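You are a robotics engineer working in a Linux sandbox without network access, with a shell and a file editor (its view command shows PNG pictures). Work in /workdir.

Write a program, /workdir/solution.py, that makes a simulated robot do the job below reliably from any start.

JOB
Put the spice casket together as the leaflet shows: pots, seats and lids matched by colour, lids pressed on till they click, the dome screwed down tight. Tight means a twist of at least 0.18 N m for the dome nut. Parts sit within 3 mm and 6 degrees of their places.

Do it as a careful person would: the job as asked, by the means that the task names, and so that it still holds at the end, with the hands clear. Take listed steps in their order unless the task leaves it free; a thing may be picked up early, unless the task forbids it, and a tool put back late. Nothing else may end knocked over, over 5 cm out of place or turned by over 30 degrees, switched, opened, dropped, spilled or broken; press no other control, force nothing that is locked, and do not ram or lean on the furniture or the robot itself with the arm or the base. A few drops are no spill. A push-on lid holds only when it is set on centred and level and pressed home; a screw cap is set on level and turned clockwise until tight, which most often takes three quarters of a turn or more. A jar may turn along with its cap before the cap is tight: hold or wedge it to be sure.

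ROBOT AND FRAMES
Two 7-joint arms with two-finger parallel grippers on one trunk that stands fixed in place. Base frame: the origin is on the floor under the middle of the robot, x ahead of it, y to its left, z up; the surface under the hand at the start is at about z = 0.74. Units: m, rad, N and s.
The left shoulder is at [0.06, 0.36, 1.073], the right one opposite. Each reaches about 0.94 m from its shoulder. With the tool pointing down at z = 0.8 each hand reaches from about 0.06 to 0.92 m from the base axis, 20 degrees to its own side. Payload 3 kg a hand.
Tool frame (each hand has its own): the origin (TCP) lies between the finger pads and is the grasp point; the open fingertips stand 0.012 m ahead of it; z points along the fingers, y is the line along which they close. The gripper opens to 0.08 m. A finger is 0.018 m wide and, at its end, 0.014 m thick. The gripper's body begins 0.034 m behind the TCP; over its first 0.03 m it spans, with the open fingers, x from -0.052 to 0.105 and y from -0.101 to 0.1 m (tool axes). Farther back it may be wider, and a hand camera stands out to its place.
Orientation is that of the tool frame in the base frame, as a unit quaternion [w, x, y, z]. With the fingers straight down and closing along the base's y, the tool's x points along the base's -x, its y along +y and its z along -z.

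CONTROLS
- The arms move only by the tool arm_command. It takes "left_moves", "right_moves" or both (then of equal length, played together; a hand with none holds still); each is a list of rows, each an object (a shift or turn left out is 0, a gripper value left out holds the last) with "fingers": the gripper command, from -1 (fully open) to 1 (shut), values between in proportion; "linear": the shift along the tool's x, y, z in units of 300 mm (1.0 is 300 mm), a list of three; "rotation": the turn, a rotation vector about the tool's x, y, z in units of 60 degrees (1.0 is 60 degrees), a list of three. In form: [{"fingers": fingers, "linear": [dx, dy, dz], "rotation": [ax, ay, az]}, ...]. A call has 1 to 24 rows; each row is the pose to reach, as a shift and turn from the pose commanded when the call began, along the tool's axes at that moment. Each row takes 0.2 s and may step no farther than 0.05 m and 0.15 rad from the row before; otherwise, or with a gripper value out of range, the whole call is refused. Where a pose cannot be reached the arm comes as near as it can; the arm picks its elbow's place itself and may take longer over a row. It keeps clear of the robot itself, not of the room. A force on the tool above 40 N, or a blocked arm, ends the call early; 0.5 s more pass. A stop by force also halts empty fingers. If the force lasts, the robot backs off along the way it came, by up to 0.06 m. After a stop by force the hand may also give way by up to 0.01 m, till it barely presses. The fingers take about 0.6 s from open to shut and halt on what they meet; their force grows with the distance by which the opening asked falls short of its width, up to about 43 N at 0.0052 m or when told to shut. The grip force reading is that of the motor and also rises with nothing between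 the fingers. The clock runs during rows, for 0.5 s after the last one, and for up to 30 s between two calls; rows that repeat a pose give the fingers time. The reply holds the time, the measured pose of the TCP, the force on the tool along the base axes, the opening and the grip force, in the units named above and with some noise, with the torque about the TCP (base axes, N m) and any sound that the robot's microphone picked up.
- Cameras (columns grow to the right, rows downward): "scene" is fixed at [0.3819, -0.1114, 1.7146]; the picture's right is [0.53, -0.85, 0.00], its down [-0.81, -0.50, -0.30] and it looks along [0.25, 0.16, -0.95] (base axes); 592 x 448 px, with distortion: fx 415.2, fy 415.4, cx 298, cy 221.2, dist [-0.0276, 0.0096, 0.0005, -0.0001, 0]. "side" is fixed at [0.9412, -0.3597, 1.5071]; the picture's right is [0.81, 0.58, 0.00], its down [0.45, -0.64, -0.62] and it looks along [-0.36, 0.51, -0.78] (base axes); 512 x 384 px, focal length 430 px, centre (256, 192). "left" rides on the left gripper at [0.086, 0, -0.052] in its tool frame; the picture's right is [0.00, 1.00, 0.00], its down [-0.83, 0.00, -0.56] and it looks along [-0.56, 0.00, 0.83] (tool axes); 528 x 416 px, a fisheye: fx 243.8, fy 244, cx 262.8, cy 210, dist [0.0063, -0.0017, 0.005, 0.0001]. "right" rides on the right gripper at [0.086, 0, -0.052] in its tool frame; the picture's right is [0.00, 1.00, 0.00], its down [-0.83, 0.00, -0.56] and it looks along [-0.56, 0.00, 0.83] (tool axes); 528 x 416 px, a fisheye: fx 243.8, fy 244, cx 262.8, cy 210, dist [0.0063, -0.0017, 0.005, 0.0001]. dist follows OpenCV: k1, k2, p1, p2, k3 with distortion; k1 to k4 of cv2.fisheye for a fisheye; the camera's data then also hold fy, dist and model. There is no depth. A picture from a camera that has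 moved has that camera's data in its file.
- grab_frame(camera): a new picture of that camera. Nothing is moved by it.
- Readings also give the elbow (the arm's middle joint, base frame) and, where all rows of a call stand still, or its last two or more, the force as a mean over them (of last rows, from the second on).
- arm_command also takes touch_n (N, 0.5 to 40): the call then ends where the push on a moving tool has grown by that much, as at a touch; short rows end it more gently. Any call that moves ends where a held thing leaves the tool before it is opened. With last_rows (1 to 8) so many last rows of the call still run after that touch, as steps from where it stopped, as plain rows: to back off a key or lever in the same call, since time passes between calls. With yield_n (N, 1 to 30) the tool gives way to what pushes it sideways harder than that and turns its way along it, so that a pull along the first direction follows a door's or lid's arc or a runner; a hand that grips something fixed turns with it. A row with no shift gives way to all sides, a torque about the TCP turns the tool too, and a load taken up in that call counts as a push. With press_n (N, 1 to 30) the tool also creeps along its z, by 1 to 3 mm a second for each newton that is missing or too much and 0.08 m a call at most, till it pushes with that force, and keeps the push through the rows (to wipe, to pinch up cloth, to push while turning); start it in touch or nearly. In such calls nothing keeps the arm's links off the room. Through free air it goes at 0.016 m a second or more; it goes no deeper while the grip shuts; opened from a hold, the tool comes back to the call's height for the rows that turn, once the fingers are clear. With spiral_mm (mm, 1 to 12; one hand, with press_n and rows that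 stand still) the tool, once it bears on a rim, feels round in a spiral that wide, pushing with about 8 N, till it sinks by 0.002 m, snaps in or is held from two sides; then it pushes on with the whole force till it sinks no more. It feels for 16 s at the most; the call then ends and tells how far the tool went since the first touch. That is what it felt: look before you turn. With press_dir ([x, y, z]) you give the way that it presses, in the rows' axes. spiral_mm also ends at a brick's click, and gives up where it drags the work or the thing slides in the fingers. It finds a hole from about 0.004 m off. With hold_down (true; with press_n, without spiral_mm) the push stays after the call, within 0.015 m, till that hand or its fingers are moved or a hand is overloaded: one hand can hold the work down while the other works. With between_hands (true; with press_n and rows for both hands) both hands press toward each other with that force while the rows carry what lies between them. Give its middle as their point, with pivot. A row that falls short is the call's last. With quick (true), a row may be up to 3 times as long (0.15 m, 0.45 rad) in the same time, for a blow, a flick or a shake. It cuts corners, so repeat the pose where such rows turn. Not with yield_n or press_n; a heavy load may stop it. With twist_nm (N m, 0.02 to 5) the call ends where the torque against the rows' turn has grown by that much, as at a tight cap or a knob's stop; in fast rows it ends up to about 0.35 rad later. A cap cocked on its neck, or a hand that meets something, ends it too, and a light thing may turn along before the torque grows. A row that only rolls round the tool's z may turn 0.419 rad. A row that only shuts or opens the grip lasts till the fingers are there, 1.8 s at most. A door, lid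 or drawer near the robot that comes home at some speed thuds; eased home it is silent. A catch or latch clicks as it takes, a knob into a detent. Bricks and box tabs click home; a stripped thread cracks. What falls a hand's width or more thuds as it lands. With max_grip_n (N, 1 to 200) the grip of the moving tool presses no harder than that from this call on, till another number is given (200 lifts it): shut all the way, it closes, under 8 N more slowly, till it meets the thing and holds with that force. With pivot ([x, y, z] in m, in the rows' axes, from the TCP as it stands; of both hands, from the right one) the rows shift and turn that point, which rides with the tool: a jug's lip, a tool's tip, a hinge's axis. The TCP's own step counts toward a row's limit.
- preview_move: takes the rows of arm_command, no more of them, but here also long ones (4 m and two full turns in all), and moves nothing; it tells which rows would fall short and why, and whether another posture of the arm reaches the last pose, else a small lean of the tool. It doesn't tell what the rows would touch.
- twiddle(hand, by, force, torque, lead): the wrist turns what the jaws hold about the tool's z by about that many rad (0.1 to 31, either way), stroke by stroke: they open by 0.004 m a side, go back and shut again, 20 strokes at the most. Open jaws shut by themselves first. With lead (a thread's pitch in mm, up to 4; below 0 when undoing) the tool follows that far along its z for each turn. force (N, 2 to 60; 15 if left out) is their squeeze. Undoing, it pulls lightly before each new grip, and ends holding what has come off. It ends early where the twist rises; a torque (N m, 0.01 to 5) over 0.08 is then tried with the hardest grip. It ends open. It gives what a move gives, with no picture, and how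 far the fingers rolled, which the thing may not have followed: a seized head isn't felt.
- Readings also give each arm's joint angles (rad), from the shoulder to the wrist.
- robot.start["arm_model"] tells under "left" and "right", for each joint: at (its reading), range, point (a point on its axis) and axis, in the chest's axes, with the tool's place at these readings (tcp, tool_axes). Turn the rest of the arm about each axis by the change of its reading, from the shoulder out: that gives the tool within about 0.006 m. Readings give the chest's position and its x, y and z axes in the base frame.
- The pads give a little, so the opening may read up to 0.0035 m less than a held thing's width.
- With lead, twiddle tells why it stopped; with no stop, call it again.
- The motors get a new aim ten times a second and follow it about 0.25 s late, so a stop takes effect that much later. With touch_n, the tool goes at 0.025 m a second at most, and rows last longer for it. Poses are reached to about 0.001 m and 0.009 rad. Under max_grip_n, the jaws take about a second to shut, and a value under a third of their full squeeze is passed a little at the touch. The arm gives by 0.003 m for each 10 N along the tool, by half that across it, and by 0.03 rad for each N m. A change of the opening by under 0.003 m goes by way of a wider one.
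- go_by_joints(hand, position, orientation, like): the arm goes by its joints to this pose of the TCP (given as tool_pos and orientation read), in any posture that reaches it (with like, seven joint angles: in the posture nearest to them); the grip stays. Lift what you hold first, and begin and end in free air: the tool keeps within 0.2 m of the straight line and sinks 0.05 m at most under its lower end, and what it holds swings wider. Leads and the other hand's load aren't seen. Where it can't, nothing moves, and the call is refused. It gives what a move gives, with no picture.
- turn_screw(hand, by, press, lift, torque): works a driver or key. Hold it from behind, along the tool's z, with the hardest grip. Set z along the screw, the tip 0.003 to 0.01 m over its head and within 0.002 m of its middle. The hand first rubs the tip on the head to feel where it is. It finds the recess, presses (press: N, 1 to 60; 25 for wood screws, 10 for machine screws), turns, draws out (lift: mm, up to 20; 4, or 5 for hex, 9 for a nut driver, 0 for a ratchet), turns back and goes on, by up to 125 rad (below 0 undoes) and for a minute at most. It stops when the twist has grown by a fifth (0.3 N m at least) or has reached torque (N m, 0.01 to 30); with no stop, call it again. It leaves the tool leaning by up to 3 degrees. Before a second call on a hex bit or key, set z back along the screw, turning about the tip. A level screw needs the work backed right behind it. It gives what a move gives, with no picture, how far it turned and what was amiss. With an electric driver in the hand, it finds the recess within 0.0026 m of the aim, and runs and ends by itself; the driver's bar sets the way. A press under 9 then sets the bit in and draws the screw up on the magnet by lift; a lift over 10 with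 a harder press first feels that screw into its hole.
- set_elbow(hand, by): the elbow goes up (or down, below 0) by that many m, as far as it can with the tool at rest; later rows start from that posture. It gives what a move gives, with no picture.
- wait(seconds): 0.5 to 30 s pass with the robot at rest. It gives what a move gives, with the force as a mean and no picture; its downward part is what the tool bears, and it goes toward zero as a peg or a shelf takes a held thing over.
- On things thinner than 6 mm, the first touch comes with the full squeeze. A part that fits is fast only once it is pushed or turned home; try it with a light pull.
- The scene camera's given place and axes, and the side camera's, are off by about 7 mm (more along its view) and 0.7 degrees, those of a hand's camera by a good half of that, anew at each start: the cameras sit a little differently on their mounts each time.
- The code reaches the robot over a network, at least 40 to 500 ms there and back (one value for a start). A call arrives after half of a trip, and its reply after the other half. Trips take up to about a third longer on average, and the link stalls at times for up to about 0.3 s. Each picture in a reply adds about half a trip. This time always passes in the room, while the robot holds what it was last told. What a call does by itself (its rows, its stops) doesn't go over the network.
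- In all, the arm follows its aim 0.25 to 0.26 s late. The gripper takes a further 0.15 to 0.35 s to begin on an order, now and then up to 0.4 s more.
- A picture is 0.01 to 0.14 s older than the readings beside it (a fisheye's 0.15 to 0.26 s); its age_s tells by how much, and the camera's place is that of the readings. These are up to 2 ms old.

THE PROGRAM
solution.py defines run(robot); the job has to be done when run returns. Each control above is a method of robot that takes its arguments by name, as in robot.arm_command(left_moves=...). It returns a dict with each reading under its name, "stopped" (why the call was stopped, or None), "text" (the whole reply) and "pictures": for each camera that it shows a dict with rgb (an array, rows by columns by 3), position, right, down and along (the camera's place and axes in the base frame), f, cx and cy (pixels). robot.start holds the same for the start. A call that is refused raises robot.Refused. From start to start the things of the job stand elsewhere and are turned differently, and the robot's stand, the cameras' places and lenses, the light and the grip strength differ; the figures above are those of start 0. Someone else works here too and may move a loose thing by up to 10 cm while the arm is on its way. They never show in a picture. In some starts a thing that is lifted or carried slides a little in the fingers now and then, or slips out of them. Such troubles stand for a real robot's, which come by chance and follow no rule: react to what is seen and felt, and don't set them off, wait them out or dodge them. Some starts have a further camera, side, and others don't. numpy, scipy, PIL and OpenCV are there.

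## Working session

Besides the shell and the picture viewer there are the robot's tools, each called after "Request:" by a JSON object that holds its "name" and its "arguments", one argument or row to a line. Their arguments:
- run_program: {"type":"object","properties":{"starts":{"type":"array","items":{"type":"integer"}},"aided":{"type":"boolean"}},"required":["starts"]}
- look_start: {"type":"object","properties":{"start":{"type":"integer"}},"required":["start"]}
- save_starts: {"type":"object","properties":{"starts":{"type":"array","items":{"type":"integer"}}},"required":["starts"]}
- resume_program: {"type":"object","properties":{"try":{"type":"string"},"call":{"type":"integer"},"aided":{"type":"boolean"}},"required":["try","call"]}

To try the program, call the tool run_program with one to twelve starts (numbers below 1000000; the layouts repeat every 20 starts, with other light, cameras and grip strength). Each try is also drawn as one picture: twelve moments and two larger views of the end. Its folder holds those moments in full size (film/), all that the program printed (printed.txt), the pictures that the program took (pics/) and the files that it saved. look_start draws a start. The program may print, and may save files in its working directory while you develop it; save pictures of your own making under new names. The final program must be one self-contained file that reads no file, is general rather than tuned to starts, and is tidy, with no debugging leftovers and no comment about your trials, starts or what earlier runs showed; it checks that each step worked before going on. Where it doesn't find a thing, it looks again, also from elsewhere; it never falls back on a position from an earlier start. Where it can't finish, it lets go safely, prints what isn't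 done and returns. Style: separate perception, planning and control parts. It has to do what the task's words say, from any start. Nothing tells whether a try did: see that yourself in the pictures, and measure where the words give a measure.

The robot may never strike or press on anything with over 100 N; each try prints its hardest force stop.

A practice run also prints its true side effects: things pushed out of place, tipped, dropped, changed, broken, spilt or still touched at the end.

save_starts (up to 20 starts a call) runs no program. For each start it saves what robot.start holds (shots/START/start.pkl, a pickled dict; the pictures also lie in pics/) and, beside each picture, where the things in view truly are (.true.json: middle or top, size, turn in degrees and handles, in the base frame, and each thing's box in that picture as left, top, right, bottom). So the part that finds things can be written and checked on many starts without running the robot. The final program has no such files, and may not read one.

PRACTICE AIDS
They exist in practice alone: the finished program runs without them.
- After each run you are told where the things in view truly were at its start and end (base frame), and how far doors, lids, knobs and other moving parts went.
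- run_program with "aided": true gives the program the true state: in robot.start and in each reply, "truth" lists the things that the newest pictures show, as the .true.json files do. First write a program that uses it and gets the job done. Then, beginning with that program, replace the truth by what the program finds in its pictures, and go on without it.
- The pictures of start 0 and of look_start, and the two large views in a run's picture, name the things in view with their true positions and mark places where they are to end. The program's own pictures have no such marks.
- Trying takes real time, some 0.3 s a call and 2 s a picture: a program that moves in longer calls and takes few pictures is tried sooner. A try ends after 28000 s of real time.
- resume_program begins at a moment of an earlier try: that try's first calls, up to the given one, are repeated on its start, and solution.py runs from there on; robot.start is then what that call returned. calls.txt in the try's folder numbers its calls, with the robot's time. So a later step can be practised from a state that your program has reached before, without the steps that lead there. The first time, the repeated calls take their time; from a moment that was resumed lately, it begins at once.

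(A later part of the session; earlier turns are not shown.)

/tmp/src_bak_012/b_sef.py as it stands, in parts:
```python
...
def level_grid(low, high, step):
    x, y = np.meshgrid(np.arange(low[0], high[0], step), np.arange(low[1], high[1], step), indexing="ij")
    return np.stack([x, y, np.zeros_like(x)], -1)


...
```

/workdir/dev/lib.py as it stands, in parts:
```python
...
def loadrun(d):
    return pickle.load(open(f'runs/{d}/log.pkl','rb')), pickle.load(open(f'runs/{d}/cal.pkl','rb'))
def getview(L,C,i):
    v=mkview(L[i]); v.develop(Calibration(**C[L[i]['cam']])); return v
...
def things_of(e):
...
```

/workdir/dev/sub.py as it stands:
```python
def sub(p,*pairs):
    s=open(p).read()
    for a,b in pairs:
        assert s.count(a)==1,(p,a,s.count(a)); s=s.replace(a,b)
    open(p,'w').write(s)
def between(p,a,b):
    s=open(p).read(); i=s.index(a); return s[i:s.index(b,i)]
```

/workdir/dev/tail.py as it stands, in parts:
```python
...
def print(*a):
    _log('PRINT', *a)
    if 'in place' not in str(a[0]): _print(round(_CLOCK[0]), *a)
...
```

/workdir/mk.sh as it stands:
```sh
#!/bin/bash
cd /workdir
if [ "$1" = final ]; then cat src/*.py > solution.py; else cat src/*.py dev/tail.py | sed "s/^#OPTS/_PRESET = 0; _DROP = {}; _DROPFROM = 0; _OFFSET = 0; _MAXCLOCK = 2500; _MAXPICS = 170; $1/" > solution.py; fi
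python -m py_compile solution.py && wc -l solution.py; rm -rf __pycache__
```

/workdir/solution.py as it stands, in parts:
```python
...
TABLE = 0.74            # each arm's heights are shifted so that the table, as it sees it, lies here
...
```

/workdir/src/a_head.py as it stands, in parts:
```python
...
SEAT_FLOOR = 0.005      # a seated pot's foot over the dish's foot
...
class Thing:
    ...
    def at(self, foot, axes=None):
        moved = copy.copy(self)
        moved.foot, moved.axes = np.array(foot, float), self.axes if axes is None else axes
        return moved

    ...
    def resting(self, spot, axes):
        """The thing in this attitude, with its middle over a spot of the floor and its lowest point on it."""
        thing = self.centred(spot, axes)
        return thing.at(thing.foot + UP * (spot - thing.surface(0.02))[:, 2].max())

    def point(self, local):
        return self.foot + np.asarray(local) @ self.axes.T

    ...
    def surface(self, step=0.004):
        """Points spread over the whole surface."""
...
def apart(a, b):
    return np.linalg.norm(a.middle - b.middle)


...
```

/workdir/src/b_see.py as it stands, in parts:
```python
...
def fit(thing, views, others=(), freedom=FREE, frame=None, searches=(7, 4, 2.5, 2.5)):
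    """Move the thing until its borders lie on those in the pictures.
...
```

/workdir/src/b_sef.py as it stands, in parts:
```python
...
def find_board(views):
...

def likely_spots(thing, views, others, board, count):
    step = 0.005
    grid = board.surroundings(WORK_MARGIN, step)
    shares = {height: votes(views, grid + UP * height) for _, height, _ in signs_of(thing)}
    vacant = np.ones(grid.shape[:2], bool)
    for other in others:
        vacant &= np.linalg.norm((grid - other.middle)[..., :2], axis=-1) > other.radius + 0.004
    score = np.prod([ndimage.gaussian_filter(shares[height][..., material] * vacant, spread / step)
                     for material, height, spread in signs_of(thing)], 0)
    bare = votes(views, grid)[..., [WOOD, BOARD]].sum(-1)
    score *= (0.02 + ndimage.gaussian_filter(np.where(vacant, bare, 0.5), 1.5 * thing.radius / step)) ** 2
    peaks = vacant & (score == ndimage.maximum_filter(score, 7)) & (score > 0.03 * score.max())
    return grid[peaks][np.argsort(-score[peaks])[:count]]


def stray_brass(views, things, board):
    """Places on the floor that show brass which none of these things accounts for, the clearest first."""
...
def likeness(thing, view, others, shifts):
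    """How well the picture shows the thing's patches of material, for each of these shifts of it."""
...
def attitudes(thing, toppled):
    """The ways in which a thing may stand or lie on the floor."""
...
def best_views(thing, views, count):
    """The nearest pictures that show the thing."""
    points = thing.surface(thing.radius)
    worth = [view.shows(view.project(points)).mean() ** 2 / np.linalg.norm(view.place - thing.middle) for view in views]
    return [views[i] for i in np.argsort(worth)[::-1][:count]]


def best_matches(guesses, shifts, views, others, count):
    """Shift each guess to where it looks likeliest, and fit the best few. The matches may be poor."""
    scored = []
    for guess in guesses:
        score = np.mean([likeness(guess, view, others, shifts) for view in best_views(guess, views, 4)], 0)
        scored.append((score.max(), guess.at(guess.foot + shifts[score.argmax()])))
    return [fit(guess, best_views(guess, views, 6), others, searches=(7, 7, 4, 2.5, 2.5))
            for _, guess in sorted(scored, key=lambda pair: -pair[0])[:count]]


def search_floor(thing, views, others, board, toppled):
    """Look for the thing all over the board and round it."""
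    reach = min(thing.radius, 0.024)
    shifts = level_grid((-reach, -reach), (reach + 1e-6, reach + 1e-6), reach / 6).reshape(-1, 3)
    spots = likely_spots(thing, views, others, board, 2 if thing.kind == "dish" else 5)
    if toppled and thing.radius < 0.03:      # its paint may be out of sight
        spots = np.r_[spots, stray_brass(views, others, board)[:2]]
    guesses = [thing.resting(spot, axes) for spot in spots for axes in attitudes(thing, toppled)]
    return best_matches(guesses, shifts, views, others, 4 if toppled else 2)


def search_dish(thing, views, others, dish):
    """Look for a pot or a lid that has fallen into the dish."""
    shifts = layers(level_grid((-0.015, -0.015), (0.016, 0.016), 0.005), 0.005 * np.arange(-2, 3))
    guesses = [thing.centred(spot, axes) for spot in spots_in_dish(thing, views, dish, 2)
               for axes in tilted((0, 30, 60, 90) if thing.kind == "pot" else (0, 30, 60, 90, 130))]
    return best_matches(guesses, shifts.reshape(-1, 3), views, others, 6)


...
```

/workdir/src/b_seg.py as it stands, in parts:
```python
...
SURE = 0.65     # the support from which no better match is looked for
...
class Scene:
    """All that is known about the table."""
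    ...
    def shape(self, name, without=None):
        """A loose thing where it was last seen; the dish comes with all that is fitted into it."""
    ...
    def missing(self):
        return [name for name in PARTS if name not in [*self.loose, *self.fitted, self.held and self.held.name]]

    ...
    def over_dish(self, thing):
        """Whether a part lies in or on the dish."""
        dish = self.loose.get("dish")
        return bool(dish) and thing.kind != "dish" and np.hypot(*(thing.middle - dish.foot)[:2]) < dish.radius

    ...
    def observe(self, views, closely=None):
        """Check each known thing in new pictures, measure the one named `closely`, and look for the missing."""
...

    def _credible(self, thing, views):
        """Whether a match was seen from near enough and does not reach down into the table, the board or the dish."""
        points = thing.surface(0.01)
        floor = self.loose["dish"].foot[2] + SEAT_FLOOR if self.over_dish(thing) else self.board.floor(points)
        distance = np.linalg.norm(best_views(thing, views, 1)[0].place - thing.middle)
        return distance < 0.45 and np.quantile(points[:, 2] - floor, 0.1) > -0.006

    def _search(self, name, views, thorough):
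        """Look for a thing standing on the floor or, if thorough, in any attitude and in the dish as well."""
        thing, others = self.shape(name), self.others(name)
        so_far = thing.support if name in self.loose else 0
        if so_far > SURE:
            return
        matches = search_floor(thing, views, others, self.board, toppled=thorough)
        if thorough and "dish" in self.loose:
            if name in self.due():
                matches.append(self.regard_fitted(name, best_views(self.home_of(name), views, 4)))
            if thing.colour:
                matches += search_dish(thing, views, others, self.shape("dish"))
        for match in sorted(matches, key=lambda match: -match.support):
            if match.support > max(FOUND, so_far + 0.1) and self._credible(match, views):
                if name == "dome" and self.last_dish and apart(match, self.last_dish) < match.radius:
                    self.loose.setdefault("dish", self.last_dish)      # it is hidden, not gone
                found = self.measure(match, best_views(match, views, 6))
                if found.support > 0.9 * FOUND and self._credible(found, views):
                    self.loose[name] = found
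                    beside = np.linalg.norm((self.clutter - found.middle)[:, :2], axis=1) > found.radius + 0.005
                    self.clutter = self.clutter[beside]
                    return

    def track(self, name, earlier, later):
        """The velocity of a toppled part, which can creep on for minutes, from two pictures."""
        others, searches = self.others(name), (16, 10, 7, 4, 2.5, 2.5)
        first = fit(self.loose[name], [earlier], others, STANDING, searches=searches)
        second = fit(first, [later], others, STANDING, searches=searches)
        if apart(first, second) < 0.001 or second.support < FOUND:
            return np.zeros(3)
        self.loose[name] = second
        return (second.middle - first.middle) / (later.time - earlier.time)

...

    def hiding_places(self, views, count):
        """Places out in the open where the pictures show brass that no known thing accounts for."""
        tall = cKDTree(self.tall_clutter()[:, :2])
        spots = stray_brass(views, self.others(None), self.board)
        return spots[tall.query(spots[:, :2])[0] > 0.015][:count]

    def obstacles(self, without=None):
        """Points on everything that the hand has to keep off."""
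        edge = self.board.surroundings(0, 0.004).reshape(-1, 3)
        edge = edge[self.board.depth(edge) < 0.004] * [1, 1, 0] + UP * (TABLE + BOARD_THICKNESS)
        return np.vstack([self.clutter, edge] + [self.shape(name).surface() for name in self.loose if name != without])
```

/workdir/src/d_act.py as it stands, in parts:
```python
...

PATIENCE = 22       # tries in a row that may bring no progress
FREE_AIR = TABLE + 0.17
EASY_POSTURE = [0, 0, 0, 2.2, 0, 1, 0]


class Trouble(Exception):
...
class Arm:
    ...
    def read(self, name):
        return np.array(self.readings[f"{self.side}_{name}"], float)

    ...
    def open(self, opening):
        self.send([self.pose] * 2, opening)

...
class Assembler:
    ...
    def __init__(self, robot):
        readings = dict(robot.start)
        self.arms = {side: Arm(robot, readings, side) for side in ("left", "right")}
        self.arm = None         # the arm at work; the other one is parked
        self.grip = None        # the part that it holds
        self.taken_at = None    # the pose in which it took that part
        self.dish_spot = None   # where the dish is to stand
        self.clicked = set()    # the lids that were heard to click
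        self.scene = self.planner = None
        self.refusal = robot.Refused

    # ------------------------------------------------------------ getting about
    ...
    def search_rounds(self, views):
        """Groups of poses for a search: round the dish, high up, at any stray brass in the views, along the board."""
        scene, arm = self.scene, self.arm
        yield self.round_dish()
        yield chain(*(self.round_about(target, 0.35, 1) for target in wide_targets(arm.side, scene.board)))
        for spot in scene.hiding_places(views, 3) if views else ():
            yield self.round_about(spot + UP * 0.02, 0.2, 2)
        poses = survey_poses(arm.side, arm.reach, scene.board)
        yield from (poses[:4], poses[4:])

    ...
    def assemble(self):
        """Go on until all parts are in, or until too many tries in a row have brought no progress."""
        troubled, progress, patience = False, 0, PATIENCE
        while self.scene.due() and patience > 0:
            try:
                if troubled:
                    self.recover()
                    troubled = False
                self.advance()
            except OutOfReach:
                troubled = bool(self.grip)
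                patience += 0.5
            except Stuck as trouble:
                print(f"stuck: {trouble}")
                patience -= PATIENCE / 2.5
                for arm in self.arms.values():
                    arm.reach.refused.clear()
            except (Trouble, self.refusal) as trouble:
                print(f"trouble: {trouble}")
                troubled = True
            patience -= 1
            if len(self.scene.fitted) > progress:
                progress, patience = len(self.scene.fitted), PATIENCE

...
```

```bash
cd /workdir && cat > /tmp/e.py <<'E'
exec(open('/workdir/dev/sub.py').read())
sub('src/b_sef.py',
(between('src/b_sef.py','def best_matches(','def search_dish('),'''def best_matches(guesses, shifts, views, others, count):
    """Shift each guess to where it looks likeliest; fit the best few, and two at each place. Matches may be poor."""
    scored, chosen = [], []
    for guess in guesses:
        score = np.mean([likeness(guess, view, others, shifts) for view in best_views(guess, views, 4)], 0)
        scored.append((score.max(), guess.at(guess.foot + shifts[score.argmax()])))
    for _, guess in sorted(scored, key=lambda pair: -pair[0]):
        if len(chosen) < count or sum(apart(guess, other) < 0.04 for other in chosen) < 2:
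            chosen.append(guess)
    return [fit(guess, best_views(guess, views, 6), others, searches=(7, 7, 4, 2.5, 2.5)) for guess in chosen]


def search_floor(thing, views, others, spots, toppled):
    """Look for the thing round these spots of the floor."""
    reach = min(thing.radius, 0.024)
    shifts = level_grid((-reach, -reach), (reach + 1e-6, reach + 1e-6), reach / 6).reshape(-1, 3)
    guesses = [thing.resting(spot, axes) for spot in spots for axes in attitudes(thing, toppled)]
    return best_matches(guesses, shifts, views, others, 4 if toppled else 2)


'''),
("def likely_spots(thing, views, others, board, count):\n","def likely_spots(thing, views, others, board):\n    \"\"\"Places on the floor that show the thing's colours amid bare floor, the likeliest first.\"\"\"\n"),
("""(score > 0.03 * score.max())
    return grid[peaks][np.argsort(-score[peaks])[:count]]""","""(score > 0.03 * score.max())
    return grid[peaks][np.argsort(-score[peaks])]"""))
sub('src/b_seg.py',
(between('src/b_seg.py','    def _credible(','        if thorough and "dish" in self.loose:'),'''    def _credible(self, thing, views):
        """Whether a match was seen from near enough and lies neither in the floor nor amid taller clutter."""
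        points = thing.surface(0.01)
        floor = self.loose["dish"].foot[2] + SEAT_FLOOR if self.over_dish(thing) else self.board.floor(points)
        distance = np.linalg.norm(best_views(thing, views, 1)[0].place - thing.middle)
        return (distance < 0.45 and np.quantile(points[:, 2] - floor, 0.1) > -0.006
                and self.clutter_over(thing.middle) < 1.3 * thing.height)

    def _search(self, name, views, thorough):
        """Look for a thing standing on the floor or, if thorough, in any attitude and in the dish as well."""
        thing, others = self.shape(name), self.others(name)
        so_far = thing.support if name in self.loose else 0
        if so_far > SURE:
            return
        spots = list(likely_spots(thing, views, others, self.board)[:2 if thing.kind == "dish" else 5])
        if thorough and thing.radius < 0.03:      # its paint may be out of sight
            spots += self.hiding_places(views)[:2]
        matches = search_floor(thing, views, others, spots, toppled=thorough)
'''),
(between('src/b_seg.py','    def hiding_places(','    def obstacles('),'''    def clutter_over(self, point):
        """How high the clutter rises over a point."""
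        over = np.linalg.norm((self.clutter - point)[:, :2], axis=1) < 0.008
        return self.clutter[over, 2].max(initial=point[2]) - point[2]

    def hiding_places(self, views):
        """Places out in the open where the pictures show brass that no known thing accounts for."""
        return [spot for spot in stray_brass(views, self.others(None), self.board) if self.clutter_over(spot) < 0.05]

'''))
sub('src/d_act.py',("scene.hiding_places(views, 3) if","scene.hiding_places(views)[:3] if"))
E
cp -r src src_bak_025; python /tmp/e.py && python /tmp/u.py; awk 'length>120{print FILENAME":"FNR": "length}' src/*.py
cat > dev/t_survey.py <<'E'
exec(open('/workdir/dev/lib.py').read())
for d in sys.argv[1:]:
    L,C=loadrun(d)
    idx=[i for i,e in enumerate(L) if e['tag']=='cal']; V=[getview(L,C,i) for i in idx]; T={}
    for i in idx: T.update(things_of(L[i]))
    t=time.process_time(); sc=Scene(find_board(V)); sc.observe(V)
    bad=[(k,round(np.linalg.norm(x.middle-T[k].true_mid)*1000),round(np.degrees(x.tilt)),T[k].true_tilt,round(float(x.support),2)) for k,x in sc.loose.items() if np.linalg.norm(x.middle-T[k].true_mid)>0.004 or abs(np.degrees(x.tilt)-T[k].true_tilt)>12]
    print(d,'missing',sc.missing(),'bad',bad,'cpu',round(time.process_time()-t,1),flush=True)
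E
export OMP_NUM_THREADS=1; python dev/t_survey.py $(ls runs | grep ^025_) > /tmp/a.txt & python dev/t_survey.py $(ls runs | grep ^021_) > /tmp/b.txt; wait; cat /tmp/a.txt /tmp/b.txt; grep -c MISSING runs/02[15]_*/log.txt | tr '\n' ' '
```

```text
never read: ['_', '__init__']
025_start111 missing [] bad [] cpu 19.3
025_start112 missing [] bad [] cpu 33.4
025_start113 missing [] bad [] cpu 19.2
025_start114 missing [] bad [] cpu 32.3
025_start115 missing [] bad [] cpu 31.1
025_start116 missing [] bad [] cpu 30.9
025_start117 missing [] bad [] cpu 35.5
025_start118 missing [] bad [] cpu 40.2
025_start119 missing [] bad [] cpu 26.1
025_start120 missing [] bad [] cpu 35.7
025_start121 missing [] bad [] cpu 44.5
025_start122 missing [] bad [] cpu 18.1
021_start100 missing [] bad [] cpu 33.7
021_start101 missing [] bad [] cpu 32.0
021_start102 missing [] bad [] cpu 44.7
021_start103 missing [] bad [] cpu 39.3
021_start104 missing [] bad [] cpu 51.8
021_start105 missing [] bad [] cpu 22.4
021_start106 missing [] bad [] cpu 22.4
021_start107 missing [] bad [] cpu 60.2
021_start108 missing [] bad [] cpu 35.5
021_start109 missing [] bad [] cpu 18.3
021_start110 missing [] bad [] cpu 19.9
021_start99 missing [] bad [] cpu 39.5
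runs/021_start100/log.txt:0 runs/021_start101/log.txt:0 runs/021_start102/log.txt:0 runs/021_start103/log.txt:0 runs/021_start104/log.txt:0 runs/021_start105/log.txt:0 runs/021_start106/log.txt:0 runs/021_start107/log.txt:0 runs/021_start108/log.txt:0 runs/021_start109/log.txt:0 runs/021_start110/log.txt:0 runs/021_start99/log.txt:0 runs/025_start111/log.txt:0 runs/025_start112/log.txt:0 runs/025_start113/log.txt:0 runs/025_start114/log.txt:0 runs/025_start115/log.txt:0 runs/025_start116/log.txt:0 runs/025_start117/log.txt:0 runs/025_start118/log.txt:1 runs/025_start119/log.txt:0 runs/025_start120/log.txt:0 runs/025_start121/log.txt:0 runs/025_start122/log.txt:0 
```

```bash
cd /workdir && cat > /tmp/e.py <<'E'
exec(open('/workdir/dev/sub.py').read())
sub('src/b_seg.py',("The velocity of a toppled part, which can creep on for minutes, from two pictures.","The velocity of a toppled part that may still be rolling, from two pictures."))
sub('src/d_act.py',
("        self.refusal = robot.Refused\n","        self.setbacks = (Trouble, robot.Refused, *UNREADABLE)\n"),
("            except (Trouble, self.refusal) as trouble:\n                print(f\"trouble: {trouble}\")\n                troubled = True","            except self.setbacks as trouble:\n                print(f\"trouble: {trouble}\")\n                troubled = True"),
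("        except (Trouble, self.refusal) as trouble:","        except self.setbacks as trouble:"),
("EASY_POSTURE = [0, 0, 0, 2.2, 0, 1, 0]\n","EASY_POSTURE = [0, 0, 0, 2.2, 0, 1, 0]\nUNREADABLE = (LookupError, ValueError, cv2.error)       # raised where pictures show too little to work with\n"),
("FREE_AIR = TABLE + 0.17\n","FREE_AIR = TABLE + 0.17     # above this the fingers are clear of the kit\n"),
("PATIENCE = 22       # tries","PATIENCE = 22               # tries"))
E
python /tmp/e.py && python /tmp/u.py && ./mk.sh final && awk 'length>120' solution.py; grep -nEi "open\(['\"]|pickle|truth|trial|start [0-9]|layout|debug|TODO|import " solution.py; grep -n "#" solution.py | grep -v "====\|-----" | sed 's/.*# //' | tr '\n' '|' | cut -c1-3500; cp solution.py dev/final_v1.py
```

```text
never read: ['_', '__init__']
2103 solution.py
6:import copy
7:from dataclasses import dataclass
8:from itertools import chain
9:from typing import NamedTuple
11:import cv2
12:import numpy as np
13:from scipy import ndimage
14:from scipy.spatial import cKDTree
15:from scipy.spatial.transform import Rotation
Geometry: helpers, the kit's shapes and the hand's shape|a seated pot's foot over the dish's foot|a home lid's foot over its pot's foot|the seated dome's foot over the dish's foot|the tight nut's foot over the dish's foot|from the top of the thread to the tight nut|the wooden rim round the board's blue top|each arm's heights are shifted so that the table, as it sees it, lies here|true of the dish once the dome is on it|the share of its outline that the pictures bore out|its width between the fingers, while it is held|how much less than that they may read|of a pot: the way in which it has been seen to open; the longer, the surer|in the tool's frame|palm|plug box|camera stalk|camera|wrist|Perception|the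 camera's shift and turn on its mount, in its own axes|how much higher than TABLE this arm finds the table|Along a segment, at the fraction s, the ray's point lies at (px + s qx, py + s qy).|The border lies halfway between the colours on its two sides.|its grey outline is lost before a grey background|how far round the board things are looked for|how high over the floor the pictures can tell clutter from free space|the support from which a fit counts as a sighting|the support from which no better match is looked for|the dish and the loose parts whose places are known|the dish as last seen, even when it is missing|the names of the parts that are in the casket|the part in the hand, as last seen|its paint may be out of sight|it is hidden, not gone|its outline is much like that of the dome's collar, but it hides the post's tip|Planning|how far down a standing part the fingertips go: as a rule, and where room is short|the part's width there|the tilt from which it drops back onto its foot|the angles between hand and part at which it can be put in|where the dish lies in the tool's frame when the camera sees both it and the part|the height at which a part that is off centre meets an edge|the height at which a centred part first bears|where a toppled part is held across its whole width|how far from its axis a toppled part is held by its ends|of a hand near the floor: camera up, camera down|how much wider than a part the fingers open|how high the hand travels over bare floor: a small part may have been put there|how far back from a grasp the hand stops to look|of putting a part down on the way and taking it up again|the cost of taking a part for which no way into the casket is known|whether the part can go into the casket without being put down|no dips|Control|tries in a row that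 may bring no progress|above this the fingers are clear of the kit|raised where pictures show too little to work with|the arm at work; the other one is parked|the part that it holds|the pose in which it took that part|where the dish is to stand|the lids that were heard to click|the fingers have centred it|
```

```bash
cd /workdir && wc -l solution.py && diff solution.py dev/final_v1.py && echo same && python -m py_compile solution.py && echo ok
```

```text
2103 solution.py
same
ok
```

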